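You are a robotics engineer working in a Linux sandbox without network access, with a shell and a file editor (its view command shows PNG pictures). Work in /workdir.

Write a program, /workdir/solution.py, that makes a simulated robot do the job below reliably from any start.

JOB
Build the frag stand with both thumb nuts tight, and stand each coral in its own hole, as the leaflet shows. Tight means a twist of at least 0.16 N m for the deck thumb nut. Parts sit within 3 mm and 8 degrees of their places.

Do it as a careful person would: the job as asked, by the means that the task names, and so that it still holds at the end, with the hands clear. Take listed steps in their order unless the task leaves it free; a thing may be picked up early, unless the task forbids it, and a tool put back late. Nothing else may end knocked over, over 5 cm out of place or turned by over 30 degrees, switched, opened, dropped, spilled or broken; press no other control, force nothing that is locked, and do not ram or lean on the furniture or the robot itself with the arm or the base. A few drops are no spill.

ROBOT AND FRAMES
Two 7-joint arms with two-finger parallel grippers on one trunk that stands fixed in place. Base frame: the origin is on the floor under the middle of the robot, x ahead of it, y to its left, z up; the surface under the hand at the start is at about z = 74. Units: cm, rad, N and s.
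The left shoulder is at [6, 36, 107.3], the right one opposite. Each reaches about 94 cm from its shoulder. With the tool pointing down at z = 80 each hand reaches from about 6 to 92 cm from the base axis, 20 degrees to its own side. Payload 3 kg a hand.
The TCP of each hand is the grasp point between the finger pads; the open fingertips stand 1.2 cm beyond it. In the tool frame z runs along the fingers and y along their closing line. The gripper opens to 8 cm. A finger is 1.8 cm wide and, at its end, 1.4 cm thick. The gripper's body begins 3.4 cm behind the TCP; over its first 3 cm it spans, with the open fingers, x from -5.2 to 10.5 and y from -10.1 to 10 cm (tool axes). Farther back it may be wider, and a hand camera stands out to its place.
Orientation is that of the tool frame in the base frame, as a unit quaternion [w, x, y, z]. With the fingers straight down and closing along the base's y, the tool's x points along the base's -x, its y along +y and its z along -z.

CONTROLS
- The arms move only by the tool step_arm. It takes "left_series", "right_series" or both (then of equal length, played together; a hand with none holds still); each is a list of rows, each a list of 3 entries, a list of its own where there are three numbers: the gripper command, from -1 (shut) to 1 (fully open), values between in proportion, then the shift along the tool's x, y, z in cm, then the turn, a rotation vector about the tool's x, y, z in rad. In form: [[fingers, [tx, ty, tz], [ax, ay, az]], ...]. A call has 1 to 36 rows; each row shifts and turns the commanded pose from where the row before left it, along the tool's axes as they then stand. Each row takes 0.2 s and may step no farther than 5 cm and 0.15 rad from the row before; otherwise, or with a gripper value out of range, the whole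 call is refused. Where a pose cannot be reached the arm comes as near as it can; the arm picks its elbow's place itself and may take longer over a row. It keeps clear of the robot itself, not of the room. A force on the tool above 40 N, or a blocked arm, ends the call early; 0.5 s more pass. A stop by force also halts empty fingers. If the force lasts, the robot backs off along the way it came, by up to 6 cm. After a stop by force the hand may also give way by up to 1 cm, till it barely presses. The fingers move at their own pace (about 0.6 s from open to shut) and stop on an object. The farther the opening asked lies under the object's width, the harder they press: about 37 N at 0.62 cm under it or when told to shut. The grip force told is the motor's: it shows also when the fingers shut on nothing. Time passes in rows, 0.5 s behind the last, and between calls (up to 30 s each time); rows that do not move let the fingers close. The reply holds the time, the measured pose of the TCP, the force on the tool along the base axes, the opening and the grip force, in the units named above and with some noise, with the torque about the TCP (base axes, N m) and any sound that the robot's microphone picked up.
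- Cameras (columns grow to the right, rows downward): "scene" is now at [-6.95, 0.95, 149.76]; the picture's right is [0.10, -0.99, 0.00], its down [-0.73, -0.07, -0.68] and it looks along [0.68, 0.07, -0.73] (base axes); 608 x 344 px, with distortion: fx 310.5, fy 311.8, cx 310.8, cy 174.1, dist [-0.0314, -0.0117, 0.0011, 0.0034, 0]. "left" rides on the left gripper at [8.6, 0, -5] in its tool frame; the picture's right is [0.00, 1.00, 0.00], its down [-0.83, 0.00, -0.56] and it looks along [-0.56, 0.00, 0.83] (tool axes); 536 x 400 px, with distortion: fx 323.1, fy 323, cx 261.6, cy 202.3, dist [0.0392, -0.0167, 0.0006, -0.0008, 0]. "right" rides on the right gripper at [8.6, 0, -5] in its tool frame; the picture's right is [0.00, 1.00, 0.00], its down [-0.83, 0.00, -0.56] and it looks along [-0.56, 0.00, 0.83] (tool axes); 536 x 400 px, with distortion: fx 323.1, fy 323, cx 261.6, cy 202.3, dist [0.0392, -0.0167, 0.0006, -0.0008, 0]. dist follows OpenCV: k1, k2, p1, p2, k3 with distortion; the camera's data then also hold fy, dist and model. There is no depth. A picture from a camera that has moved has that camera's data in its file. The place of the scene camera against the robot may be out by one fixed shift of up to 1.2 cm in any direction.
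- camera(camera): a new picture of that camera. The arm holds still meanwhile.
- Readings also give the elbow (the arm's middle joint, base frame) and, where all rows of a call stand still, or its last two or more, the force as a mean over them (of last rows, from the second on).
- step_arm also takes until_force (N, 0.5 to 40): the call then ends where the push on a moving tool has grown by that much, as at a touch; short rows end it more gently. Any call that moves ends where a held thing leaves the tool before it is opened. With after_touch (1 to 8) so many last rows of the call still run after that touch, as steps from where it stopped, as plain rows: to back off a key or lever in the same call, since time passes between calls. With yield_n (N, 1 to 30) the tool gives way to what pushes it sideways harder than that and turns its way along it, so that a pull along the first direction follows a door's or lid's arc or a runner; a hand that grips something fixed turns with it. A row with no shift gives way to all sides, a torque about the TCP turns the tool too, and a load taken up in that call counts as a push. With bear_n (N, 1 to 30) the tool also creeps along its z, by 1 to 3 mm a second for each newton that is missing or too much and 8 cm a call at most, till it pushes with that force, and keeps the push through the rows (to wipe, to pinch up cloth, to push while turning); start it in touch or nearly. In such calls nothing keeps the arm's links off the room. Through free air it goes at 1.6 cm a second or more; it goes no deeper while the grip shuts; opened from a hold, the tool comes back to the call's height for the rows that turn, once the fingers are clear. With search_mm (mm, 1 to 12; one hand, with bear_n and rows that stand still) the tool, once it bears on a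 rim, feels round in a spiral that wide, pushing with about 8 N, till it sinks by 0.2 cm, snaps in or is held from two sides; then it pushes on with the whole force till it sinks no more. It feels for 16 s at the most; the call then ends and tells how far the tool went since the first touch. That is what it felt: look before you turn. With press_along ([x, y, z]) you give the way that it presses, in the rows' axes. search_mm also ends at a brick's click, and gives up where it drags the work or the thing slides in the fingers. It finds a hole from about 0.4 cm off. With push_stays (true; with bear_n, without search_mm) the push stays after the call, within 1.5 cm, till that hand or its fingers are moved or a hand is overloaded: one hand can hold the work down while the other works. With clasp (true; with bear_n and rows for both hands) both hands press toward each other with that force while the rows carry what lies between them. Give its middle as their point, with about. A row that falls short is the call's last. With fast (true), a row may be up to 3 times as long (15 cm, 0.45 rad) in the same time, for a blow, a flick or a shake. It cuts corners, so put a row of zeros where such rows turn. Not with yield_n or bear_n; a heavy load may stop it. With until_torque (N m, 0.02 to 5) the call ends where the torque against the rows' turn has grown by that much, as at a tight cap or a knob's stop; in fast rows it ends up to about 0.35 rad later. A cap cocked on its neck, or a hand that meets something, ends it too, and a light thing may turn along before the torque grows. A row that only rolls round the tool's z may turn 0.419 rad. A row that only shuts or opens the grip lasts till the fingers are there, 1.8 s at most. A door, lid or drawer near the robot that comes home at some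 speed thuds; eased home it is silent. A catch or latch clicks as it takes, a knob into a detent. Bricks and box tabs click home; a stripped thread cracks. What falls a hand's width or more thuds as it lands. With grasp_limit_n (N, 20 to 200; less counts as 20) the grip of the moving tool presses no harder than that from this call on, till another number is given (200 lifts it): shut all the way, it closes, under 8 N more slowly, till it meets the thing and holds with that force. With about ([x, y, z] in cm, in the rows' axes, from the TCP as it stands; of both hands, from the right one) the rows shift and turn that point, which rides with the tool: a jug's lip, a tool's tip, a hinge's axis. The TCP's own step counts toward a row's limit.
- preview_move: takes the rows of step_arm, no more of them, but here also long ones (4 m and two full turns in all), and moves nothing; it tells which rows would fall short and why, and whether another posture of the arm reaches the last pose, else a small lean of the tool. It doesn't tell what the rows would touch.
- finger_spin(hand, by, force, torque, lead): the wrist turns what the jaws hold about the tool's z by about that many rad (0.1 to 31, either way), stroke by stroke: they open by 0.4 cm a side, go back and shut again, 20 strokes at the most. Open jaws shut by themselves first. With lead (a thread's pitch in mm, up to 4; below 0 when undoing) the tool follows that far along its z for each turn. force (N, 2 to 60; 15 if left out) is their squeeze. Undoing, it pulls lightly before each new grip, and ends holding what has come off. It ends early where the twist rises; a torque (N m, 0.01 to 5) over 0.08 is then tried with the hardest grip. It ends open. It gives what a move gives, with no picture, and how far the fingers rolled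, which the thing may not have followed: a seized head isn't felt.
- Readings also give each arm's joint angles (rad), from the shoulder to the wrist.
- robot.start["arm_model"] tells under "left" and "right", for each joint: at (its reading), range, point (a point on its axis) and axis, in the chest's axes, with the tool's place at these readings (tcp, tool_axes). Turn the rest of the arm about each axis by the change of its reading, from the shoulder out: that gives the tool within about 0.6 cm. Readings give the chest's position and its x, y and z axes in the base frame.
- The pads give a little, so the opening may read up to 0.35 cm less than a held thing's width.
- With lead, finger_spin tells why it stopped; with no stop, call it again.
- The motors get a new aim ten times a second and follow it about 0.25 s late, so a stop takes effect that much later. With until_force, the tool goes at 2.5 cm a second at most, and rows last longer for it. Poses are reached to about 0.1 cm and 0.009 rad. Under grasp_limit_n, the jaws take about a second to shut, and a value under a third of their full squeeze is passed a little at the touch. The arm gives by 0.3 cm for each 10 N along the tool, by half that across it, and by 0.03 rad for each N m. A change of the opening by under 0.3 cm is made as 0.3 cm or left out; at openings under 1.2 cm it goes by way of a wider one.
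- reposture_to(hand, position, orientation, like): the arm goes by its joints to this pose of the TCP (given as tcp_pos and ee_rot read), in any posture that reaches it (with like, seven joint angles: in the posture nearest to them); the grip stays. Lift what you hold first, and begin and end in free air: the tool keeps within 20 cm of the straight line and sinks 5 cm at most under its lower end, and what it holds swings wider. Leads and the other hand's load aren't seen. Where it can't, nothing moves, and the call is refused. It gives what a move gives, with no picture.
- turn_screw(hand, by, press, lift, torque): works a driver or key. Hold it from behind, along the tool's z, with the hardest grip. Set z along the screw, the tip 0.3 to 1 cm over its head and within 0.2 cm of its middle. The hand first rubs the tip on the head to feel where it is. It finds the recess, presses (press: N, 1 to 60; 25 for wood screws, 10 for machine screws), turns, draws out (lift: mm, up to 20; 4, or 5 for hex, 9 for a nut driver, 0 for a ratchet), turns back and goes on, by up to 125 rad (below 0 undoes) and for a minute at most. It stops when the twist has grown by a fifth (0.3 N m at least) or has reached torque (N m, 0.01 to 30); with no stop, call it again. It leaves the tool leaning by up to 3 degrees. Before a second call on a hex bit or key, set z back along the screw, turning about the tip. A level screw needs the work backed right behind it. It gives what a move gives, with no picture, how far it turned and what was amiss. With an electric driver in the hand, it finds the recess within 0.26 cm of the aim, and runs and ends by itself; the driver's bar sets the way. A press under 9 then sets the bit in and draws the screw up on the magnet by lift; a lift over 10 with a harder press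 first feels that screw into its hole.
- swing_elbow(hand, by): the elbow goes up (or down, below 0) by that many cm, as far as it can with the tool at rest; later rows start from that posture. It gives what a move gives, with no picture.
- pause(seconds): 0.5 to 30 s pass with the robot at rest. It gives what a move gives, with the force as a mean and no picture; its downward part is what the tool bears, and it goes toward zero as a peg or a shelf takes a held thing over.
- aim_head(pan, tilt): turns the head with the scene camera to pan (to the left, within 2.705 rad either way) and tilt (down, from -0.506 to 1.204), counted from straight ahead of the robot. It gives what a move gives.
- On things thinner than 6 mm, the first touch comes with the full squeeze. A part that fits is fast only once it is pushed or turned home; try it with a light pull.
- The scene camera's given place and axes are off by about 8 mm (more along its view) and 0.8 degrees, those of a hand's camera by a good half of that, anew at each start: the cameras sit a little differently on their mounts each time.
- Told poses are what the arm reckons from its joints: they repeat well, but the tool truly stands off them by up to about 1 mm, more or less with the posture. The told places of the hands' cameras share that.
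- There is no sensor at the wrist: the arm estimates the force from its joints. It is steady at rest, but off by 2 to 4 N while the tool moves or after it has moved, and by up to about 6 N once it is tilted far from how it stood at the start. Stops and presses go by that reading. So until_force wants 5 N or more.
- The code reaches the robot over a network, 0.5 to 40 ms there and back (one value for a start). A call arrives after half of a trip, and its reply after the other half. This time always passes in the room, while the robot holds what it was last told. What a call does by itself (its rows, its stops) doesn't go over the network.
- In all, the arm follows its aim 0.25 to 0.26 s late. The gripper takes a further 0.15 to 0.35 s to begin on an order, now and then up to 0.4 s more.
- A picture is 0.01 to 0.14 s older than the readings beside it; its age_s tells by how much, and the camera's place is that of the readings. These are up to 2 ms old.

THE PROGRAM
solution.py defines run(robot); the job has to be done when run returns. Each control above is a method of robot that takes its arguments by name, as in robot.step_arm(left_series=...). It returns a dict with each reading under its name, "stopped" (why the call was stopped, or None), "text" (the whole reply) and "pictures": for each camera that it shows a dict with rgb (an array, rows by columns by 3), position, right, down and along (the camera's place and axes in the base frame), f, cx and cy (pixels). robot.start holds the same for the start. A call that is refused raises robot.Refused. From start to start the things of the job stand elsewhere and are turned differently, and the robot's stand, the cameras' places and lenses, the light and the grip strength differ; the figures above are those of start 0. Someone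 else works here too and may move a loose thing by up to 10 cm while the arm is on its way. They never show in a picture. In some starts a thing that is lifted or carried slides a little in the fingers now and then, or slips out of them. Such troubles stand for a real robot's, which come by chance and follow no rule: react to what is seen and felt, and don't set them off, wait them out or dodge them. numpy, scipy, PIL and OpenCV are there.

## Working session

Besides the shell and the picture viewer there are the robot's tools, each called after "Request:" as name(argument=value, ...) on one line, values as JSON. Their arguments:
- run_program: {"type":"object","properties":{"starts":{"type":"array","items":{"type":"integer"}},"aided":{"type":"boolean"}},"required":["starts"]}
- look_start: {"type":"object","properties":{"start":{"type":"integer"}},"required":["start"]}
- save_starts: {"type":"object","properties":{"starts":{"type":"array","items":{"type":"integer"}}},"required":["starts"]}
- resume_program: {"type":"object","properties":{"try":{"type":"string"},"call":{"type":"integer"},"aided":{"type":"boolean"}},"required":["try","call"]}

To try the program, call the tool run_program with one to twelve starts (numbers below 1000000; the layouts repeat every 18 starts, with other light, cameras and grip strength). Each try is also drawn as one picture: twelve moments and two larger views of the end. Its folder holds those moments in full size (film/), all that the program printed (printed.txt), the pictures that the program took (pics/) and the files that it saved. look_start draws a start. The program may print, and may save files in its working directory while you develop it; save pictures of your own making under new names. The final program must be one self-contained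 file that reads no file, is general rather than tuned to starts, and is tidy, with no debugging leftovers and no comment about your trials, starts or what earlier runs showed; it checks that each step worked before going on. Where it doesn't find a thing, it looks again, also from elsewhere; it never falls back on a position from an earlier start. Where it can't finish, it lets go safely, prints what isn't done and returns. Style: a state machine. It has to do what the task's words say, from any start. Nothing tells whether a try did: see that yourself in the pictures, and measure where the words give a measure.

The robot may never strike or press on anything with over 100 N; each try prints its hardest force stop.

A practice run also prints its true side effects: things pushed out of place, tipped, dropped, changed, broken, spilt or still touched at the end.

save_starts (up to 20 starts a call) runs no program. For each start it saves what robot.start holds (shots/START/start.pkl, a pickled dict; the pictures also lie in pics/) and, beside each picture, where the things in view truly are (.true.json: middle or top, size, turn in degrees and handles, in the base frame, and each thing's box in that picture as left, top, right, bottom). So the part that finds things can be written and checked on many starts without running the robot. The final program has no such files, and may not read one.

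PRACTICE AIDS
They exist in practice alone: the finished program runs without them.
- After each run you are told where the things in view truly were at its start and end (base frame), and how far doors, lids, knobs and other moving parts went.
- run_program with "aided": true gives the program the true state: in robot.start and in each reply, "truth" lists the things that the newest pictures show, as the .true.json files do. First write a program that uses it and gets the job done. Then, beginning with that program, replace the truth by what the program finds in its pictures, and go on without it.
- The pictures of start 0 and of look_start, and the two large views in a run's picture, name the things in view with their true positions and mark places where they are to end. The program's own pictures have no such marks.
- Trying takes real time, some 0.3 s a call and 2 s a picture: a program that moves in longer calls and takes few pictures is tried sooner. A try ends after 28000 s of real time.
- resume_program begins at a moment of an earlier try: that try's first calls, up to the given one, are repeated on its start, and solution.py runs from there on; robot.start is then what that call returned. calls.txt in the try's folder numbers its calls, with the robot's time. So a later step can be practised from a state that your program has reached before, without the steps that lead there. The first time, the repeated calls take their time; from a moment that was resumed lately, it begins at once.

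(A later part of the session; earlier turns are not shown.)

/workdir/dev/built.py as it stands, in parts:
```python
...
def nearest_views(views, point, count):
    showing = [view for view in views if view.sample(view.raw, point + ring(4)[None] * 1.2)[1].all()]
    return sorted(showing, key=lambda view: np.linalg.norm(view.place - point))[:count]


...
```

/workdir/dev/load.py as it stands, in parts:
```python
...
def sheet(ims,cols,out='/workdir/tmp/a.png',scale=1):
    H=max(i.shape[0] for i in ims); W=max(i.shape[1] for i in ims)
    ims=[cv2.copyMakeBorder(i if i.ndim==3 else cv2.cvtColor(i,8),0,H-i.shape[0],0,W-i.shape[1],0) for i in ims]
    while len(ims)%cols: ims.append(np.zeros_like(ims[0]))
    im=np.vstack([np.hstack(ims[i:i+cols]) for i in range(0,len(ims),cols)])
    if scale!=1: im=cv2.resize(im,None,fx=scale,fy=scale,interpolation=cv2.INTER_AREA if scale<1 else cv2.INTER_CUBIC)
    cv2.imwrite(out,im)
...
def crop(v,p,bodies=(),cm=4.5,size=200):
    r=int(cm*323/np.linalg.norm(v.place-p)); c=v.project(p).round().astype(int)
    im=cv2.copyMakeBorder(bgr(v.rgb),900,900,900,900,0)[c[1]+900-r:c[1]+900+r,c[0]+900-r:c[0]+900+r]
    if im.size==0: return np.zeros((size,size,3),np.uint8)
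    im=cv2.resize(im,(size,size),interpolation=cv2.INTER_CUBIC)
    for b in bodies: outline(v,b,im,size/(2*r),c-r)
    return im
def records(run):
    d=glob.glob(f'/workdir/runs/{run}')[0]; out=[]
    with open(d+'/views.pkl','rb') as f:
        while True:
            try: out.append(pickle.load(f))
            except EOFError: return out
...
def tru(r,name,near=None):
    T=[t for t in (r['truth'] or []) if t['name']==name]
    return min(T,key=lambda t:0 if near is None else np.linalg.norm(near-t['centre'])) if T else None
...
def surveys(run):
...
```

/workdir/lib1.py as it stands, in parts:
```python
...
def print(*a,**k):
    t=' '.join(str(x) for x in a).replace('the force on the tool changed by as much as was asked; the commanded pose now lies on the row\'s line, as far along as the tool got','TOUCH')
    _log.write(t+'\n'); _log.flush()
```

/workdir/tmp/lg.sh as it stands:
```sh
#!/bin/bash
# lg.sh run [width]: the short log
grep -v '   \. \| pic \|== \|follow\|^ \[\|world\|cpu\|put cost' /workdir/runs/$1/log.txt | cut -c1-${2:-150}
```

```bash
cd /workdir && grep -n "world\|TROUBLE\|plan \|== survey\|^ \[" runs/034_start112/log.txt | tail -12 | cut -c1-700; sed -n '/plan NUDGE/,$p' runs/034_start112/log.txt | head -14 | cut -c1-200; cat > tmp/t70.py <<'E'
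import sys; sys.path.insert(0,'/workdir/dev')
from load import *
run,name=sys.argv[1],sys.argv[2]
R=records(run); ims=[]
for first,V,w,truth in surveys(run)[-int(sys.argv[3]):]:
    t=truth.get(name); print(first,t and [(x['centre'],x['yaw'],x['tilt']) for x in t])
    if t:
        c=np.array(t[0]['centre']); ims+=[crop(v,c,[],cm=12,size=360) for v in nearest_views(V,c,4)]
sheet(ims,4)
E
python3 tmp/t70.py 034_start112 "blue branch coral" 2
```

```text
706: 802.4 c555    plan purple branch coral left lean 0 cost 0.1 open 4.45 at [61.93 20.25 74.8 ] tilt 0 home
744: 826.3 c578    plan green branch coral right lean -10 cost 0.6 open 4.45 at [ 86.07 -39.41  74.  ] tilt 0 home
786: 858.9 c606    plan pink branch coral left lean 0 cost 0.3 open 4.45 at [54.93 27.25 74.  ] tilt 0 home
826: 907.0 c632    plan blue branch coral right lean 10 cost 0.8 open 4.45 at [ 74.33 -21.01  74.  ] tilt 0 home
850: 933.3 c655 !! TROUBLE carry the right arm did not get there: chaos: the held thing left the tool score 0.89 share 0.76 hshare 0.61
855: 936.6 c658 == survey 
883: 960.3 c686    world Scenery(base=Plate(x=(68.26958744934274), y=(-3.5757591118537193), yaw=(-1.5316439471600636), top=77.0), deck=Plate(x=(71.56705847285377), y=(-3.4465892658945196), yaw=(-1.5316439471600636), top=81.8), racks=[Plate(x=(67.44241809644915), y=(23.652627511809204), yaw=0.06911395854206176, top=76.4), Plate(x=(71.03896400098854), y=(-29.26745650708482), yaw=0.06895125355142188, top=76.4)], leaflet=Plate(x=(88.39999999999978), y=(6.000000000001137), yaw=(-1.53588974175501), top=101.0), rest=Plate(x=(51.13793646941735), y=(-5.4828425185707905), yaw=(-1.5328036245282728), top=75.8)) done 8 mounts [array([ 0.25,  0.14, -0.44,  0.92,  1.27,  1.26]), array([-0.21, -0.32,  0.36,
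884: [('red dome cor', array([80.07, 26.29, 74.  ]), 0.0), ('orange polyp', array([57.64, 12.06, 74.  ]), 0.0), ('yellow dome ', array([ 55.19, -24.5 ,  74.  ]), 0.0), ('yellow branc', array([ 80.78, -10.69,  74.  ]), 0.0), ('green polyp ', array([ 87.  , -26.47,  74.  ]), 0.0), ('teal dome co', array([75.93, 34.05, 74.  ]), 0.0), ('blue branch ', array([ 71.78, -20.27,  75.89]), 1.8), ('purple polyp', array([81.66, 12.18, 74.  ]), 0.0)]
887: 960.3 c686    plan NUDGE blue branch coral right [ 62.17 -20.82  75.82] [ 68.17 -20.82  75.82]
896:1007.2 c694 == survey 
922:1029.2 c720    world Scenery(base=Plate(x=(68.21653564428651), y=(-3.6635108193879904), yaw=(-1.5360677376696088), top=77.0), deck=Plate(x=(71.51454582069891), y=(-3.54892951078923), yaw=(-1.5360677376696088), top=81.8), racks=[Plate(x=(67.46041084141564), y=(23.672272127076983), yaw=0.07073862717679998, top=76.4), Plate(x=(70.99655155698187), y=(-29.25536260933377), yaw=0.06942162389034523, top=76.4)], leaflet=Plate(x=(88.39999999999978), y=(6.000000000001137), yaw=(-1.53588974175501), top=101.0), rest=Plate(x=(51.13793646941735), y=(-5.4828425185707905), yaw=(-1.5328036245282728), top=75.8)) done 8 mounts [array([ 0.25,  0.14, -0.44,  0.92,  1.27,  1.26]), array([-0.21, -0.32,  0.36, -
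923: [('red dome cor', array([80.04, 26.36, 74.  ]), 0.0), ('orange polyp', array([57.67, 12.15, 74.  ]), 0.0), ('yellow dome ', array([ 55.18, -24.52,  74.  ]), 0.0), ('yellow branc', array([ 80.72, -10.62,  74.  ]), 0.0), ('green polyp ', array([ 86.91, -26.51,  74.  ]), 0.0), ('teal dome co', array([75.89, 34.13, 74.  ]), 0.0), ('blue branch ', array([ 75.48, -18.81,  75.85]), 1.8), ('purple polyp', array([81.53, 12.34, 74.  ]), 0.0)]
 960.3 c686    plan NUDGE blue branch coral right [ 62.17 -20.82  75.82] [ 68.17 -20.82  75.82]
 960.3 c686    cpu 18
 960.3 c686 == nudge blue branch coral
 992.0 c688    . step l n6 p[38.02, 49.98, 107.98] f[1.1, -1.0, 0.1] tz-0.1 w7.97 q7 -0.382 q3 -0.0   
 996.0 c690    . step r n17 p[62.18, -20.79, 82.83] f[-0.3, 0.5, 2.3] tz0.14 w0.58 q7 1.271 q3 0.3   
 999.4 c691    . step r n12 p[62.22, -20.76, 75.8] f[-1.5, -1.0, 1.6] tz0.12 w0.58 q7 1.169 q3 0.3 {'until_force': 8.0}  
1004.7 c692    . step r n24 p[68.32, -20.82, 75.84] f[-2.1, -1.2, 1.0] tz-0.02 w0.58 q7 1.274 q3 0.2 {'until_force': 8.0}  
1006.2 c693    . step r n5 p[68.3, -20.76, 78.35] f[-0.4, -0.1, -0.9] tz0.09 w0.58 q7 1.302 q3 0.2 {'until_force': 12.0}  
1007.2 c694    . step r n2 p[68.29, -20.74, 82.75] f[0.2, 1.6, -0.8] tz0.06 w0.58 q7 1.353 q3 0.2   
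1007.2 c694 == survey 
1011.0 c696    . step r n16 p[37.97, -49.97, 107.99] f[0.2, 1.3, -0.8] tz0.11 w0.58 q7 -0.326 q3 -0.1   
1012.1 c697    . step l n3 p[44.0, 39.87, 108.08] f[1.5, -1.4, 0.4] tz-0.06 w7.97 q7 -0.117 q3 0.2 r n3 p[44.03, -39.92, 107.99] f[-1.3, -0.6, -1.0] tz0.06 w7.97 q7 -0.091 q3 0.0   
1012.1 c698    pic 170 left
1012.1 c699    pic 171 right
115 [([74.4, -21.0, 77.3], -63.0, 0)]
154 [([68.7, -20.8, 75.4], -94.0, 99)]
```

View /workdir/tmp/a.png

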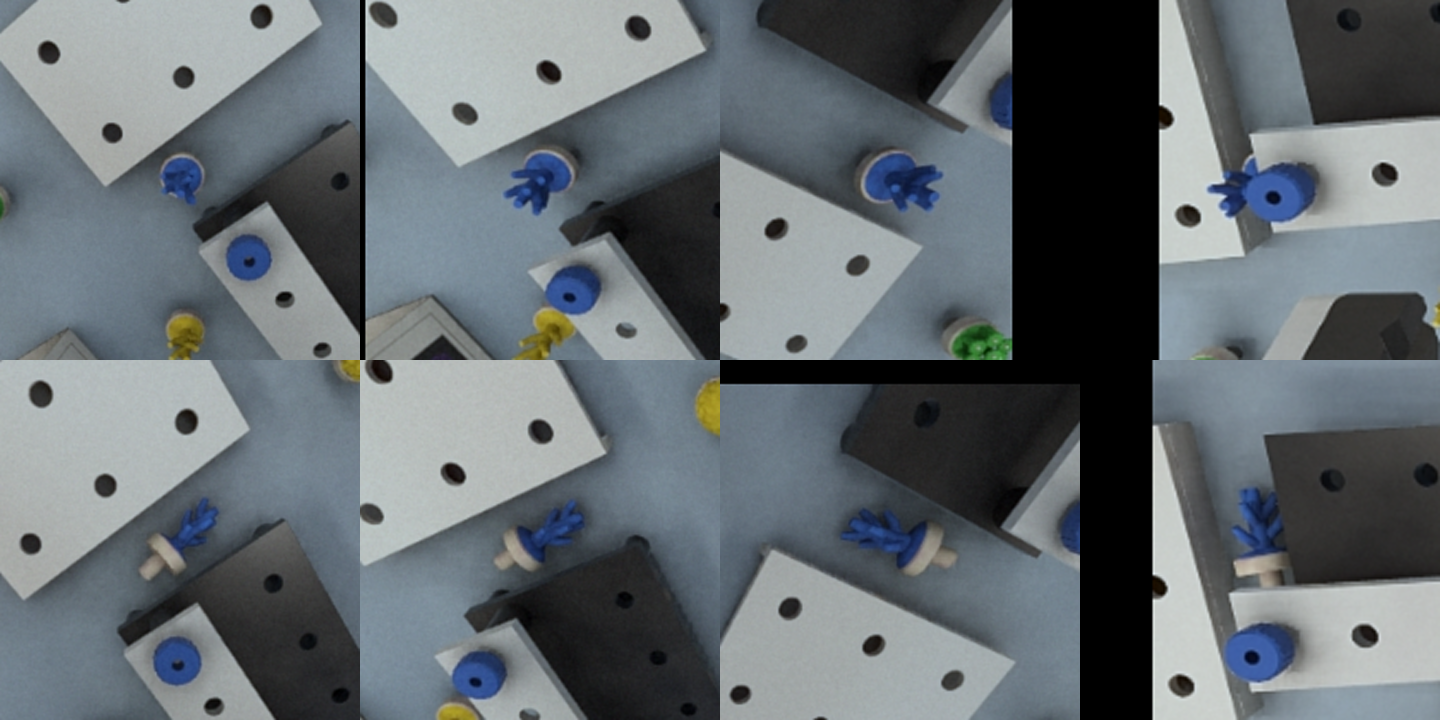

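```bash
cd /workdir && cat > tmp/t71.py <<'E'
import sys; sys.path.insert(0,'/workdir/dev')
from load import *
run,name=sys.argv[1],sys.argv[2]
R=records(run); last=None
for k,r in enumerate(R):
    t=tru(r,name)
    if t and (last is None or np.linalg.norm(np.subtract(t['centre'],last['centre']))>.3): print(k,r['state'],r['call'],t['centre'],t['yaw'],t['tilt'])
    if t: last=t; lk=k
print('last seen',lk,R[lk]['call'],len(R))
E
python3 tmp/t71.py 034_start127 "red dome coral"; python3 tmp/t71.py 034_start133 "red dome coral";  python3 tmp/t71.py 034_start133 "yellow branch coral"; tmp/lg.sh 034_start127 170 | grep "plan\|TROU\|CHAOS"; tmp/lg.sh 034_start133 170 | grep "plan\|TROU\|CHAOS"
```

```text
0 survey 2 [39.0, 7.4, 76.2] 31.0 0
57 survey 326 [34.1, 1.1, 75.5] -142.0 109
85 survey 422 [17.3, 5.2, 6.1] -98.0 108
last seen 215 727 216
0 survey 2 [65.3, 3.3, 76.2] 2.0 0
39 let_go 187 [68.9, 2.1, 75.5] 114.0 109
last seen 183 686 184
0 survey 2 [54.3, -49.2, 77.3] -7.0 0
147 survey 612 [55.2, -0.3, 77.3] 48.0 0
165 line_up 652 [69.1, -24.8, 90.0] 19.0 0
166 line_up 654 [69.1, -24.8, 87.2] 19.0 0
167 let_go 660 [69.1, -24.8, 83.5] 18.0 0
last seen 183 686 184
  44.1 c40    plan black spacer right lean 0 cost 0.1 open 3.75 at [70.91  3.27 74.  ] tilt 0 home
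 100.7 c64    plan black spacer right lean 20 cost 1.8 open 3.05 at [ 48.09 -38.34  74.  ] tilt 0 home
 132.4 c88    plan white deck right lean 0 cost 0.1 open 6.6 at [ 41.11 -12.08  75.8 ] tilt 0 home
 156.0 c111    plan blue nut left lean 0 cost 0.6 open 4.0 at [62.4   9.74 74.  ] tilt 0 home
 278.1 c184    plan blue nut right lean 0 cost 0.3 open 4.0 at [ 63.33 -43.33  74.  ] tilt 0 home
 401.8 c256    plan purple branch coral right lean 0 cost 0.1 open 4.45 at [ 44.13 -46.05  74.  ] tilt 0 home
 427.2 c279    plan green branch coral right lean 0 cost 0.2 open 4.45 at [ 72.01 -33.65  74.  ] tilt 0 home
 452.6 c302    plan pink branch coral left lean 0 cost 0.2 open 4.45 at [41.62 12.9  74.  ] tilt 0 home
 468.7 c316 ## CHAOS drop pink branch coral lift 0 2
 470.9 c318 !! TROUBLE lift the left arm did not get there: chaos: the held thing left the tool score 0.85 share 0.77 hshare 0.66
 501.1 c348    plan pink branch coral left lean 110 cost 0.3 open 2.68 at [37.52 13.93 76.29] tilt 112 MEET
 570.2 c393    plan red dome coral left lean 110 cost 0.3 open 2.68 at [32.17  1.35 76.36] tilt 112 MEET
 592.9 c413 !! TROUBLE lift the left arm did not get there: stopped in row 2 (left hand): the held thing left the tool; the commanded pose is now the measured one score 0
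 692.4 c487    plan pink branch coral left lean 0 cost 0.1 open 4.45 at [54.96 15.98 74.8 ] tilt 0 home
 756.9 c516    plan blue branch coral right lean 0 cost 0.3 open 4.45 at [ 51.27 -46.13  74.  ] tilt 0 home
 785.8 c543    plan yellow branch coral right lean 0 cost 0.1 open 4.45 at [ 42.26 -36.42  74.  ] tilt 0 home
 798.8 c556 ## CHAOS drop yellow branch coral carry 1 6
 801.1 c558 !! TROUBLE carry the right arm did not get there: chaos: the held thing left the tool score 0.88 share 0.77 hshare 0.59
 893.0 c630    plan yellow branch coral right lean 10 cost 0.5 open 4.45 at [ 48.46 -30.48  74.  ] tilt 0 home
  46.3 c40    plan black spacer left lean 0 cost 0.2 open 3.75 at [47.19 15.57 74.  ] tilt 0 home
 106.3 c68    plan black spacer right lean 0 cost 0.2 open 3.75 at [ 58.4  -59.01  74.  ] tilt 0 home
 137.4 c93    plan white deck right lean 0 cost 0.1 open 6.6 at [ 50.63 -18.82  75.8 ] tilt 0 home
 160.0 c116    plan blue nut left lean 0 cost 0.2 open 4.0 at [65.87 25.03 74.  ] tilt 0 home
 277.6 c187    plan blue nut right lean 0 cost 0.3 open 4.0 at [ 81.23 -36.32  74.  ] tilt 0 home
 411.6 c260    plan purple branch coral right lean 0 cost 0.1 open 4.45 at [ 49.46 -41.31  74.  ] tilt 0 home
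 422.3 c272 ## CHAOS drop purple branch coral lift 0 2
 424.4 c274 !! TROUBLE lift the right arm did not get there: chaos: the held thing left the tool score 0.89 share 0.73 hshare 0.71
 450.9 c303    plan purple branch coral right lean 10 cost 0.4 open 4.45 at [ 49.47 -41.47  74.  ] tilt 0 home
 494.9 c329    plan green branch coral right lean 0 cost 0.1 open 4.45 at [ 50.3  -55.58  74.  ] tilt 0 home
 506.8 c341 ## CHAOS drop green branch coral lift 1 2
 509.5 c343 !! TROUBLE lift the right arm did not get there: chaos: the held thing left the tool score 0.91 share 0.7 hshare 0.49
 538.0 c372    plan green branch coral right lean 10 cost 0.4 open 4.45 at [ 50.43 -55.78  74.  ] tilt 0 home
 567.4 c388 ## CHAOS drop green branch coral carry 1 17
 570.3 c390 !! TROUBLE carry the right arm did not get there: chaos: the held thing left the tool score 0.91 share 0.7 hshare 0.49
 596.7 c419    plan green branch coral right lean 110 cost 0.3 open 2.68 at [ 50.78 -59.97  75.89] tilt 105 MEET
 664.8 c463    plan green branch coral left lean 0 cost 0.1 open 4.45 at [67.11 13.74 74.8 ] tilt 0 home
 675.0 c475 ## CHAOS drop green branch coral lift 0 2
 677.5 c477 !! TROUBLE lift the left arm did not get there: chaos: the held thing left the tool score 0.89 share 0.5 hshare 0.64
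 714.6 c509    plan green branch coral left lean -10 cost 0.5 open 4.45 at [67.07 13.93 74.8 ] tilt 0 home
 763.3 c537    plan pink branch coral right lean 0 cost 0.3 open 4.45 at [53.65  1.92 74.  ] tilt 0 home
 796.4 c563    plan blue branch coral right lean 10 cost 0.6 open 4.45 at [ 74.66 -30.92  74.  ] tilt 0 home
 822.7 c586    plan yellow branch coral right lean 0 cost 0.1 open 4.45 at [ 54.23 -49.23  74.  ] tilt 0 home
 831.8 c596 ## CHAOS drop yellow branch coral lift 4 5
 834.9 c598 !! TROUBLE lift the right hand did not come up freely: chaos: the held thing left the tool score 0.87 share 0.8 hshare 0.62
 878.8 c634    plan yellow branch coral right lean 10 cost 0.4 open 4.45 at [55.22 -0.33 74.  ] tilt 0 home
```

```bash
cd /workdir && cat > tmp/t72.py <<'E'
import sys; sys.path.insert(0,'/workdir/dev')
from load import *
run,name=sys.argv[1],sys.argv[2]
R=records(run)
for k,r in enumerate(R[:int(sys.argv[3])]):
    t=tru(r,name)
    if t: print(k,r['state'],r['call'],t['centre'],t['yaw'],t['tilt'])
E
python3 tmp/t72.py 034_start133 "red dome coral" 42 | tail -12; sed -n '/c116 /,/c187 /p' runs/034_start133/log.txt | cut -c1-190 | head -110
```

```text
30 approach 96 [65.3, 3.3, 76.2] 2.0 0
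31 take 99 [65.3, 3.3, 76.2] 2.0 0
32 line_up 108 [65.3, 3.3, 76.2] 2.0 0
33 line_up 110 [65.3, 3.3, 76.2] 2.0 0
34 let_go 116 [65.3, 3.3, 76.2] 2.0 0
35 approach 121 [65.3, 3.3, 76.2] 2.0 0
36 take 124 [65.3, 3.3, 76.2] 2.0 0
37 line_up 133 [65.3, 3.3, 76.2] 2.0 0
38 line_up 135 [65.3, 3.3, 76.2] 2.0 0
39 let_go 187 [68.9, 2.1, 75.5] 114.0 109
40 approach 192 [68.9, 2.1, 75.5] 114.0 109
41 take 195 [68.9, 2.1, 75.5] 114.0 109
 160.0 c116    pic 34 right
 160.0 c116    follow [ 66.41 -15.4  -93.61] share 0.76 (array([0.01, 0.1 ]), -94.0)
 160.0 c116    placed score 1.0 
 160.0 c116 == choose white deck
 160.0 c116    plan blue nut left lean 0 cost 0.2 open 4.0 at [65.87 25.03 74.  ] tilt 0 home
 160.0 c116 == approach blue nut
 163.4 c118    . step r n12 p[37.99, -50.02, 107.96] f[-0.1, 0.5, -0.1] tz0.1 w5.87 q7 -0.419 q3 0.0   
 166.3 c120    . step l n11 p[65.83, 25.03, 82.57] f[-1.4, -0.3, 0.3] tz-0.03 w4.0 q7 -0.264 q3 -0.4   
 166.3 c121    pic 35 left
 166.3 c122    sight ok score 0.95 err [-0.05  0.03  0.05] tilt 0/0 yaw -37.0
 166.3 c122 == take blue nut
 168.9 c123    . step l n5 p[65.83, 25.04, 77.85] f[-0.4, 0.4, 0.6] tz-0.12 w4.0 q7 -0.295 q3 -0.4 {'until_force': 10.0}  
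 168.9 c124    pic 36 left
 168.9 c125    sight ok score 0.92 err [0.01 0.02 0.05] tilt 0/0 yaw -37.0
 170.6 c126    . step l n1 p[65.93, 25.03, 77.13] f[-0.7, 0.1, 0.6] tz-0.05 w4.0 q7 -0.298 q3 -0.4   
 171.9 c127    . step l n4 p[65.92, 24.98, 75.62] f[-0.5, -1.1, 0.3] tz0.04 w4.0 q7 -0.305 q3 -0.4 {'until_force': 8.0}  
 173.1 c128    . step l n1 p[65.92, 24.98, 75.62] f[-0.6, -1.1, 0.2] tz0.05 w2.38 q7 -0.305 q3 -0.4   
 173.1 c128 == lift blue nut
 174.6 c129    . step l n5 p[65.89, 24.98, 78.17] f[-1.7, -0.1, -1.9] tz-0.12 w2.38 q7 -0.288 q3 -0.4 {'until_force': 12.0}  
 175.5 c130    . step l n2 p[65.89, 25.02, 82.68] f[-0.7, -1.1, -1.6] tz-0.17 w2.38 q7 -0.251 q3 -0.4   
 175.5 c130 == carry blue nut
 177.5 c132    . step l n7 p[70.45, -2.17, 89.25] f[-1.9, -0.6, -1.1] tz-0.06 w2.38 q7 -0.29 q3 -0.3   
 177.5 c132    put cost 0.0 open 3.3
 177.5 c132 == line_up blue nut
 177.5 c133    pic 37 left
 177.5 c133    load share 0.67 moved [0.01 0.01 0.03] [-0. -0.] toolerr [-0.05 -0.02  0.05] tilt 0/0
 177.5 c133    follow [ 66.41 -15.45 -93.62] share 0.72 (array([0.01, 0.05]), -94.0)
 179.7 c134    . step l n4 p[70.47, -2.26, 86.5] f[-1.1, -0.8, 1.0] tz0.07 w2.38 q7 -0.291 q3 -0.3 {'until_force': 10.0}  
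 179.7 c135    pic 38 left
 179.7 c135    load share 0.66 moved [-0.01  0.   -0.01] [-0. -0.] toolerr [-0.08  0.01 -0.01] tilt 1/0
 179.7 c135    follow [ 66.43 -15.47 -93.59] share 0.69 (array([0.03, 0.03]), -94.0)
 181.4 c136    . step l n2 p[70.57, -2.22, 84.87] f[-2.6, -0.6, -0.2] tz-0.17 w2.38 q7 -0.293 q3 -0.3 {'until_force': 10.0}  
 181.4 c136 == start_nut blue nut
 183.2 c137    . step l n8 p[70.56, -2.25, 84.01] f[-2.0, -0.3, 1.6] tz-0.01 w2.38 q7 -0.293 q3 -0.3 {'until_force': 5.0} stopped in row 6 (left hand): TOUCH 
 183.2 c137    height 0.02 -> run_down
 183.2 c137 == run_down blue nut
 183.9 c138    . step l n1 p[70.56, -2.25, 84.01] f[-1.8, -0.2, 1.4] tz-0.01 w2.38 q7 -0.293 q3 -0.3   
 186.0 c139    . step l n8 p[70.55, -2.2, 83.96] f[-4.6, 0.9, 0.4] tz0.0 w2.38 q7 -3.124 q3 0.3 {'until_torque': 0.25}  
 187.1 c140    . step l n1 p[70.54, -2.23, 83.89] f[-2.8, -0.9, 0.6] tz-0.01 w3.17 q7 -3.133 q3 0.3   
 190.3 c141    . step l n13 p[70.53, -2.27, 83.88] f[-1.5, 0.1, -0.4] tz-0.1 w3.17 q7 1.424 q3 -0.6   
 191.4 c142    . step l n1 p[70.54, -2.26, 84.0] f[-1.5, -0.1, 1.3] tz0.08 w2.4 q7 1.422 q3 -0.6   
 194.3 c143    . step l n12 p[70.58, -2.24, 83.93] f[-0.8, 2.2, 1.2] tz-0.12 w2.4 q7 -3.042 q3 0.3 {'until_torque': 0.25}  
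 195.4 c144    . step l n1 p[70.59, -2.26, 83.81] f[-1.5, -0.1, -0.6] tz0.0 w3.19 q7 -3.042 q3 0.3   
 198.3 c145    . step l n12 p[70.54, -2.26, 83.8] f[-1.8, -0.3, -1.3] tz-0.03 w3.19 q7 1.433 q3 -0.6   
 199.3 c146    . step l n1 p[70.53, -2.21, 83.8] f[-2.1, -1.7, -1.8] tz0.01 w2.4 q7 1.431 q3 -0.6   
 202.2 c147    . step l n12 p[70.51, -2.23, 83.73] f[-0.2, -0.4, -0.6] tz-0.09 w2.4 q7 -3.023 q3 0.3 {'until_torque': 0.25}  
 203.3 c148    . step l n1 p[70.51, -2.23, 83.73] f[0.0, 0.0, -0.8] tz-0.07 w3.19 q7 -3.021 q3 0.3   
 206.2 c149    . step l n12 p[70.59, -2.2, 83.74] f[-1.4, -0.3, -0.5] tz-0.14 w3.19 q7 1.429 q3 -0.6   
 207.3 c150    . step l n1 p[70.55, -2.22, 83.69] f[-1.1, 1.7, -0.1] tz-0.01 w2.33 q7 1.419 q3 -0.6   
 210.3 c151    . step l n12 p[70.56, -2.26, 83.6] f[-1.9, 0.4, -0.2] tz-0.08 w2.33 q7 -3.037 q3 0.2 {'until_torque': 0.25}  
 211.2 c152    . step l n1 p[70.56, -2.26, 83.6] f[-1.9, 0.1, -0.1] tz-0.07 w3.23 q7 -3.037 q3 0.2   
 214.3 c153    . step l n12 p[70.51, -2.29, 83.54] f[-2.0, 0.8, 0.7] tz-0.02 w3.23 q7 1.44 q3 -0.6   
 215.2 c154    . step l n1 p[70.5, -2.29, 83.54] f[-2.1, 0.6, 0.4] tz-0.04 w2.4 q7 1.44 q3 -0.6   
 218.9 c155    . step l n12 p[70.52, -2.29, 83.48] f[-1.4, -0.3, 0.2] tz0.06 w2.4 q7 -3.033 q3 0.2 {'until_torque': 0.25}  
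 220.5 c156    . step l n1 p[70.52, -2.29, 83.48] f[-1.1, -0.1, 0.2] tz0.08 w3.19 q7 -3.032 q3 0.2   
 223.4 c157    . step l n12 p[70.56, -2.24, 83.47] f[-1.0, -0.3, -0.2] tz-0.09 w3.19 q7 1.443 q3 -0.6   
 224.6 c158    . step l n1 p[70.56, -2.24, 83.45] f[-0.6, -0.1, 0.3] tz-0.04 w2.42 q7 1.435 q3 -0.6   
 228.3 c159    . step l n12 p[70.57, -2.23, 83.37] f[-0.6, -1.3, -0.7] tz0.07 w2.42 q7 -3.032 q3 0.3 {'until_torque': 0.25}  
 229.4 c160    . step l n1 p[70.56, -2.24, 83.37] f[-1.4, -0.9, -0.7] tz0.09 w3.21 q7 -3.032 q3 0.3   
 232.3 c161    . step l n12 p[70.5, -2.27, 83.36] f[-1.1, 0.4, -1.2] tz-0.05 w3.21 q7 1.431 q3 -0.6   
 233.5 c162    . step l n1 p[70.51, -2.23, 83.34] f[-2.5, 0.5, -1.1] tz0.22 w2.33 q7 1.426 q3 -0.6   
 236.4 c163    . step l n12 p[70.51, -2.23, 83.27] f[-4.5, 0.8, 0.3] tz-0.1 w2.33 q7 -3.04 q3 0.2 {'until_torque': 0.25}  
 237.5 c164    . step l n1 p[70.51, -2.23, 83.27] f[-2.6, -0.9, -0.4] tz-0.06 w3.23 q7 -3.04 q3 0.2   
 240.4 c165    . step l n12 p[70.51, -2.25, 83.16] f[-1.2, -0.6, 0.0] tz-0.04 w3.23 q7 1.443 q3 -0.6   
 241.5 c166    . step l n1 p[70.5, -2.26, 83.16] f[0.6, -0.9, 0.5] tz-0.03 w2.38 q7 1.442 q3 -0.6   
 242.8 c167    . step l n3 p[70.56, -2.23, 83.14] f[-2.3, 0.1, -0.6] tz0.01 w2.38 q7 0.305 q3 -0.4 {'until_torque': 0.25}  
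 244.2 c168    . step l n1 p[70.56, -2.23, 83.14] f[-2.2, 0.3, -0.3] tz-0.05 w3.17 q7 0.311 q3 -0.4   
 245.5 c169    . step l n4 p[70.58, -2.19, 83.18] f[-0.8, 0.2, -0.2] tz0.01 w3.17 q7 1.707 q3 -0.6   
 245.5 c169 == tighten blue nut
 246.2 c170    . step l n1 p[70.58, -2.22, 83.45] f[-2.5, -0.2, -1.3] tz-0.1 w3.17 q7 1.702 q3 -0.6   
 265.6 c171    . fing l n0 p[70.55, -2.25, 83.38] f[-1.8, -0.2, -0.6] tz-0.11 w3.76 q7 -2.11 q3 0.2 {'by': 8.0, 'force': 22.0, 'lead': 1.0, 'torque': 0.25} the twist at the wrist rose to the
 265.6 c172    nut ([70.6, -2.2, 82.6], -83.0, 0) base ([66.4, -15.4, 78.3], -94.0) 4.957 the twist at the wrist rose to the torqu
 266.4 c173    . step l n1 p[70.57, -2.21, 83.37] f[-2.5, -0.1, 0.1] tz-0.07 w3.76 q7 -1.925 q3 0.2   
 267.1 c174    . step l n1 p[70.57, -2.15, 83.37] f[-1.2, -0.8, 1.3] tz0.01 w3.76 q7 -1.955 q3 0.2   
 267.8 c175    . step l n1 p[70.57, -2.2, 83.42] f[-2.2, 0.1, -0.9] tz0.04 w3.76 q7 -1.984 q3 0.2   
 268.5 c176    . step l n1 p[70.57, -2.19, 83.41] f[-1.3, 0.6, -0.6] tz-0.07 w3.76 q7 -2.009 q3 0.2   
 269.3 c177    . step l n1 p[70.57, -2.21, 83.3] f[-1.3, -0.3, 1.1] tz-0.03 w3.76 q7 -2.037 q3 0.2   
 270.0 c178    . step l n1 p[70.59, -2.2, 83.37] f[-1.2, -0.5, 0.4] tz0.05 w3.76 q7 -2.065 q3 0.2   
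 271.1 c179    . step l n1 p[70.57, -2.18, 83.37] f[-1.7, 0.5, 0.3] tz-0.07 w2.33 q7 -2.065 q3 0.2   
 271.8 c180    . step l n1 p[70.57, -2.18, 83.37] f[-2.5, 0.0, 0.8] tz0.09 w2.33 q7 -2.084 q3 0.2   
 272.6 c181    . step l n1 p[70.57, -2.18, 83.37] f[-0.1, -1.7, -0.9] tz0.08 w2.33 q7 -2.11 q3 0.2   
 273.3 c182    . step l n1 p[70.57, -2.18, 83.37] f[-1.1, -0.5, 0.1] tz0.42 w2.33 q7 -2.136 q3 0.2   
 274.0 c183    . step l n1 p[70.57, -2.18, 83.37] f[-3.3, -0.1, 0.5] tz0.33 w2.33 q7 -2.164 q3 0.2   
 275.1 c184    . step l n1 p[70.58, -2.17, 83.37] f[-2.3, -0.1, -0.4] tz-0.02 w3.63 q7 -2.173 q3 0.2   
 275.1 c184    bears True turns 6.09
 275.1 c184 == let_go blue nut
 276.6 c185    . step l n5 p[70.59, -2.2, 85.94] f[-1.1, 0.2, 0.1] tz-0.19 w3.63 q7 -2.175 q3 0.2 {'until_force': 12.0}  
 277.6 c186    . step l n2 p[70.57, -2.25, 90.4] f[-1.7, 0.6, -1.0] tz0.02 w3.63 q7 -2.178 q3 0.2   
 277.6 c187    pic 39 left
```

```bash
cd /workdir && python3 tmp/t70.py 034_start133 "red dome coral" 1; grep  "^ \[\|world" runs/034_start133/log.txt | tail -2 | cut -c1-900
```

```text
168 [([68.9, 2.1, 75.5], 114.0, 109)]
 956.3 c686    world Scenery(base=Plate(x=(66.33652240443442), y=(-15.467460090356475), yaw=(-1.6440552286033034), top=77.0), deck=Plate(x=(69.62767103412858), y=(-15.708998280426325), yaw=(-1.6440552286033034), top=81.8), racks=[Plate(x=(66.80498509427497), y=(10.853608614756787), yaw=-0.10208937560091894, top=76.4), Plate(x=(61.549763376528716), y=(-41.89905053973208), yaw=-0.09862153517326983, top=76.4)], leaflet=Plate(x=(86.39999999999978), y=(-11.199999999999108), yaw=(-1.6057029118347832), top=101.0), rest=Plate(x=(50.62585365313436), y=(-18.820990474471518), yaw=(1.4727171884630192), top=75.8)) done 10 mounts [array([ 0.38,  0.12, -0.36,  0.18,  0.27,  0.73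]), array([ 0.34,  0.1 , -0.41,  0.65, -0.45, -0.65])] 
 [('red dome cor', array([67.07,  2.85, 76.52]), 2.0), ('orange polyp', array([51.51, 23.91, 74.  ]), 0.0), ('yellow dome ', array([ 76.61, -47.6 ,  74.  ]), 0.0), ('green polyp ', array([ 68.06, -51.68,  74.  ]), 0.0), ('teal dome co', array([54.21, 14.2 , 74.  ]), 0.0), ('purple polyp', array([81.64, -2.45, 74.  ]), 0.0)]
```

View /workdir/tmp/a.png

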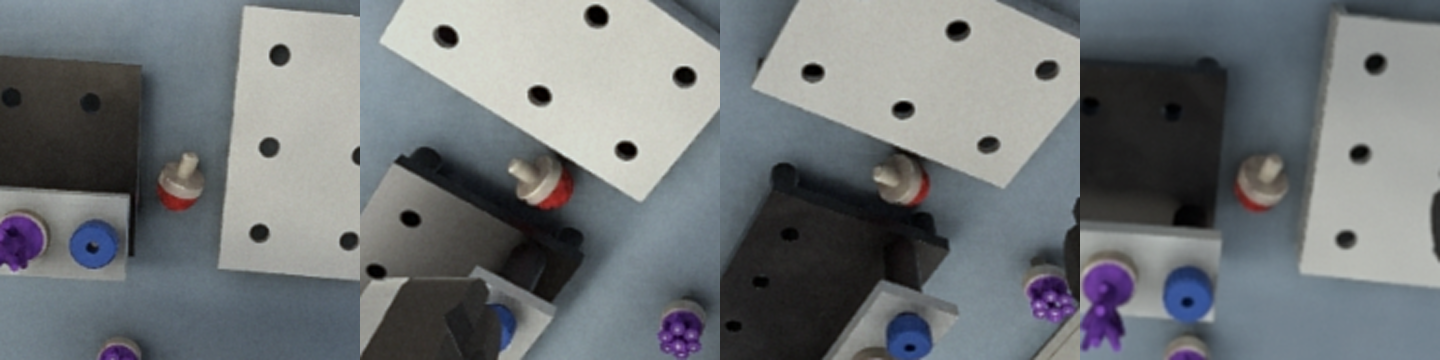

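```bash
cd /workdir && cat dev/p1_base.py; sed -n 1,140p dev/p4_parts.py
```

```text
"""Build the frag stand and stand each coral in its hole.

The hand cameras survey the table and are calibrated on the holes of the white plates.  Each part
is found by fitting its shape to the pictures, taken with a grip that a collision model allows,
and felt into its place.  A state machine runs the steps in the leaflet's order and checks each.
Lengths are in cm, angles in rad.
"""
import collections
import itertools
import math
from dataclasses import dataclass, field, replace

import cv2
import numpy as np
from scipy import ndimage, optimize, spatial
from scipy.spatial.transform import Rotation

# ---------------------------------------------------------------- the kit

TABLE = 74.0
HANDS = ("left", "right")
UP = np.array([0.0, 0.0, 1.0])

THICK = 0.8
BASE_TOP, BASE_HALF = 77.0, (15.0, 6.2)
STUDS, STUD_TOP, STUD_RADIUS = ((-13.5, 3.3), (13.5, 3.3)), 82.7, 0.3
BASE_HOLES = tuple((u, -3.7) for u in (-12.0, -7.2, -2.4, 2.4, 7.2, 12.0))
DECK_REST_TOP, DECK_TOP, DECK_HALF = 76.6, 81.8, (15.0, 2.5)
DECK_HOLES = tuple((u, 0.0) for u in (-9.2, -4.6, 0.0, 4.6, 9.2))
DECK_EYES = ((-13.5, 0.0), (13.5, 0.0))
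REST_HALF = (14.0, 2.0)
STEM = 1.6
RACK_TOP, RACK_HALF = 76.4, (9.0, 6.0)
RACK_HOLES = tuple((u, v) for u in (-5.8, 0.0, 5.8) for v in (-3.0, 3.0))
BASE_BORES = tuple((u, v, 0.6) for u, v in BASE_HOLES)
DECK_BORES = tuple((u, v, 0.6) for u, v in DECK_HOLES) + tuple((u, v, 0.35) for u, v in DECK_EYES)
RACK_BORES = tuple((u, v, 0.7) for u, v in RACK_HOLES)
LEAFLET_HALF, LEAFLET_DEPTH, LEAFLET_TOP = 21.0, 14.3, 101.0


# ---------------------------------------------------------------- geometry

def unit(v):
    return v / np.maximum(np.linalg.norm(v, axis=-1, keepdims=True), 1e-9)


def turn(vector):
    """Rotation matrix of a rotation vector."""
    return Rotation.from_rotvec(vector).as_matrix()


def turn_vector(matrix):
    return Rotation.from_matrix(matrix).as_rotvec()


def heading(angle):
    return np.array([math.cos(angle), math.sin(angle), 0.0])


def wrap(angle):
    return (angle + math.pi) % math.tau - math.pi


def pointing_down(yaw, pitch=0.0):
    """Tool axes with the fingers down; a positive pitch lowers the camera's side."""
    return turn(UP * yaw) @ turn([0.0, -pitch, 0.0]) @ np.diag([-1.0, 1.0, -1.0])


def across(axis):
    """Two unit vectors square to an axis and to each other."""
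    x, y, z = axis
    sign = math.copysign(1.0, z)
    a = -1.0 / (sign + z)
    return (np.array([1.0 + sign * x * x * a, sign * x * y * a, -sign * x]),
            np.array([x * y * a, sign + y * y * a, -y]))


def ring(count):
    angles = np.arange(count) * math.tau / count
    return np.c_[np.cos(angles), np.sin(angles), np.zeros(count)]


def box_corners(low, high):
    return np.array(list(itertools.product(*zip(low, high))), float)


def solid_gaps(beyond):
    """Distance from a solid, given the distances beyond its faces; below zero inside."""
    return np.sqrt(sum(np.maximum(values, 0) ** 2 for values in beyond)) + np.minimum(np.maximum.reduce(beyond), 0)


def box_gaps(points, boxes):
    """Distance of points from the nearest of some boxes."""
    points, gaps = np.moveaxis(points, -1, 0), np.inf
    for low, high in boxes:
        gaps = np.minimum(gaps, solid_gaps([np.maximum(a - values, values - b) for values, a, b in zip(points, low, high)]))
    return gaps


@dataclass(eq=False)
class Plate:
    """A level thing: the place of its middle, its turn and the height of its top."""
    x: float
    y: float
    yaw: float
    top: float

    @property
    def axes(self):
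        return turn(UP * self.yaw)

    @property
    def middle(self):
        return np.array([self.x, self.y, self.top])

    def shifted(self, change):
        return Plate(self.x + change[0], self.y + change[1], self.yaw + change[5], self.top)

    def follow(self, other):
        self.x, self.y, self.yaw = other.x, other.y, other.yaw

    def crosswise(self, line):
        """The direction across it that is nearer to a line."""
        return self.axes[:, 1] * math.copysign(1.0, self.axes[:, 1] @ line)

    def at(self, u, v, z=None):
        return self.points([[u, v, self.top if z is None else z]])[0]

    def points(self, local):
        """Base-frame places of points given as (along, across, height over the floor)."""
        return np.asarray(local, float) @ self.axes.T + [self.x, self.y, 0.0]

    def local(self, points):
        return (np.asarray(points, float) - [self.x, self.y, 0.0]) @ self.axes

    def box(self, half, low, high):
        return self.points(box_corners((-half[0], -half[1], low), (half[0], half[1], high)))


# A finger in slices: half its width, its thickness, and from where to where along the tool.
FINGER = ((0.9, 1.33, -0.6, 1.2), (0.95, 1.7, -1.1, -0.6), (1.0, 2.1, -1.6, -1.1), (1.05, 2.6, -3.4, -1.6))


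def finger_boxes(opening):
    """Both fingers as boxes (low corner, high corner) in the tool frame."""
    boxes = []
    for half_x, thick, z0, z1 in FINGER:
        boxes.append(((-half_x, opening / 2, z0), (half_x, opening / 2 + thick, z1)))
        boxes.append(((-half_x, -opening / 2 - thick, z0), (half_x, -opening / 2, z1)))
    return boxes


# ---------------------------------------------------------------- corals, nuts and spacers

CORALS = ("branch", "dome", "polyp")
HUES = {"red": 1, "orange": 23, "yellow": 52, "green": 118, "teal": 173, "blue": 222, "purple": 267, "pink": 334}

# Each shape is a stack of cylinders: bottom, top, radius, how solid, how coloured, how bare.
PLUG = ((0.0, 1.6, 0.54, 1, 0, 1), (1.6, 2.4, 1.5, 1, 0, 1))
SHAPES = {kind: np.array(layers, np.float32) for kind, layers in {
    "branch": PLUG + ((2.4, 2.55, 1.3, 1, 1, 0), (2.55, 5.8, 0.5, 0.9, 1, 0), (3.4, 6.4, 1.1, 0.4, 1, 0)),
    "dome": PLUG + ((2.4, 3.2, 1.38, 1, 1, 0), (3.2, 3.8, 1.17, 1, 1, 0), (3.8, 4.25, 0.75, 1, 1, 0)),
    "polyp": PLUG + ((2.4, 2.55, 1.3, 1, 1, 0), (2.55, 3.5, 1.05, 0.8, 1, 0), (3.5, 4.05, 1.33, 0.85, 0.95, 0)),
    "nut": ((0.0, 0.5, 0.7, 1, 1, 0), (0.5, 1.7, 1.22, 1, 1, 0)),
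    "spacer": ((0.0, 4.0, 1.08, 1, 1, 0),)}.items()}
HEIGHTS = {"branch": 6.6, "dome": 4.4, "polyp": 4.2, "nut": 1.7, "spacer": 4.0, "deck": THICK}
# The turned pieces of each part, whose edges are sharp: bottom, top, radius.
TURNED = {"spacer": ((0.0, 4.0, 1.08),), "nut": ((0.0, 0.55, 0.78), (0.55, 1.7, 1.2)),
          **dict.fromkeys(CORALS, ((0.1, 1.6, 0.55), (1.6, 2.25, 1.51)))}
# Circles that show on each part from one end, at a bore or where the colour begins: height, radius, end.
CIRCLES = {"spacer": ((4.0, 0.49, 1), (0.0, 0.49, -1)), "nut": ((1.7, 0.33, 1), (0.0, 0.33, -1)),
           **dict.fromkeys(CORALS, ((2.4, 1.31, 1),))}


@dataclass
class Body:
    """A round part: the middle of its bottom and its axis."""
    kind: str
    colour: str
    foot: np.ndarray
    axis: np.ndarray

    def at(self, height):
        return self.foot + self.axis * height

    @property
    def middle(self):
        return self.at(HEIGHTS[self.kind] / 2)

    @property
    def heart(self):
        """The middle of its coloured piece."""
        return self.middle + self.axis * 1.2 * (self.kind in CORALS)

    @property
    def tilt(self):
        return math.acos(np.clip(self.axis[2], -1, 1))

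    @property
    def plumb(self):
        return abs(self.axis[2]) == 1

    def skin(self):
        """Points all over its outside."""
        spokes = ring(14)[:, :2] @ np.array(across(self.axis))
        rings = [self.at(z) + spokes * (radius + 0.7 * (1 - solid))
                 for low, high, radius, solid in SHAPES[self.kind][:, :4]
                 for z in np.linspace(low, high, 2 + int((high - low) / 0.9))]
        return np.concatenate([*rings, self.at(HEIGHTS[self.kind]) + spokes[::3] * 0.5, self.foot[None]])

    def gap(self, points):
        """The least distance of some points from its axis."""
        return np.linalg.norm(self.spine()[:, None] - points, axis=-1).min()

    def spine(self):
        return np.linspace(self.foot, self.at(HEIGHTS[self.kind]), 7)

    def shifted(self, change):
        """This body after a shift and a turn about its middle."""
        return self.placed(self.middle + change[:3], turn(change[3:]) @ self.axis)

    def placed(self, middle, axis):
        return Body(self.kind, self.colour, middle - axis * HEIGHTS[self.kind] / 2, axis)


def body_marks(eye, body):
    """The sharp edges of a body that face a place."""
    sides = np.array(across(body.axis))
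    level, height = sides @ (eye - body.foot), body.axis @ (eye - body.foot)
    marks = [circle_marks(body.at(z), body.axis, radius) for z, radius, end in CIRCLES[body.kind] if end * (height - z) > 0]
    for low, high, radius in TURNED[body.kind]:
        for z, capped in ((low, height < low), (high, height > high)):
            rim = circle_marks(body.at(z), body.axis, radius, int(radius * 40))
            marks.append(rim[((rim[:, :3] - body.at(z)) @ sides.T @ level > radius ** 2) != capped])
        for sign in (-1, 1):
            angle = math.atan2(level[1], level[0]) + sign * math.acos(min(1.0, radius / np.linalg.norm(level)))
            side = radius * heading(angle)[:2] @ sides
            marks.append([[*(body.at(z) + side), *body.axis] for z in np.arange(low + 0.08, high, 0.16)])
    marks = np.concatenate(marks)
    rays = marks[:, :3] + unit(eye - marks[:, :3]) * np.arange(0.3, 6.0, 0.15)[:, None, None] - body.foot
    up, out = rays @ body.axis, np.linalg.norm(rays @ sides.T, axis=-1)
    inside = [(up > low) & (up < high) & (out < radius - 0.05) for low, high, radius in SHAPES[body.kind][:, :3]]
    return marks[~np.any(inside, axis=(0, 1))]


def body_outline(view, body):
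    """The edges that a picture shows of a body in the open; of the deck, which lies across the hand, its bores."""
    if body.kind != "deck":
        return shown_marks(view, body_marks(view.place, body), view.free)
    along = np.cross(view.tool[:, 1], body.axis)
    marks = [circle_marks(body.at(THICK) + u * along, body.axis, radius, 20) for u, _, radius in DECK_BORES]
    return shown_marks(view, np.concatenate(marks), view.free)


def outline_among(scenery):
    """The outline of a body that the plates or masked things may hide in part."""
    def outline(view, body):
        marks = shown_marks(view, body_marks(view.place, body), view.clear)
        return marks[~scenery.hides(marks[:, :3], view.place)]
    return outline


def wide_areas(view, mask):
    """The parts of a mask that are too wide to belong to a coral."""
    size = int(4.2 * view.lens[0, 0] / max(view.place[2] - TABLE - 3, 12.0)) | 1
    wide = cv2.morphologyEx(mask.astype(np.uint8), cv2.MORPH_OPEN, np.ones((size, size), np.uint8))
    return cv2.dilate(wide, np.ones((7, 7), np.uint8))


def colour_maps(view, colour):
    """How far each pixel shows a colour and a bare plug, and how much it tells about either."""
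    if colour not in view.maps:
        rgb = cv2.GaussianBlur(view.rgb, (0, 0), 0.6)
        hue, saturation, value = cv2.split(cv2.cvtColor(rgb, cv2.COLOR_RGB2HSV))
        vivid = np.clip((saturation - 0.33) / 0.14, 0, 1) * np.clip(value / 0.06 - 1, 0, 1)
        warmth = (rgb[..., 0] - rgb[..., 2]) / (rgb[..., 0] + rgb[..., 2] + 0.03)
        gaps = abs((np.arange(361)[:, None] - list(HUES.values()) + 180) % 360 - 180)
        own = vivid * (gaps.argmin(axis=1) == list(HUES).index(colour))[hue.astype(int)]
        bare = np.clip((warmth + 0.06) / 0.08, 0, 1) * (1 - vivid)
        tells = 1 - vivid * (own == 0)
        maps = [own, bare, tells, tells * (1 - wide_areas(view, (warmth > -0.06) | (view.raw[..., 2] > 250)))]
        view.maps[colour] = np.round(np.dstack(maps) * 255).astype(np.uint8)
    return view.maps[colour] * np.float32(1 / 255)


class Sight:
    """The rays of some pictures round a place, and what each of them shows."""

    def __init__(self, views, colour, centre, scenery, pitch, radius):
        span = np.arange(-radius, radius + 0.01, pitch)
        a, b = (g[np.hypot(*np.meshgrid(span, span)) <= radius] for g in np.meshgrid(span, span))
        parts = [np.zeros((0, 10))]
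```

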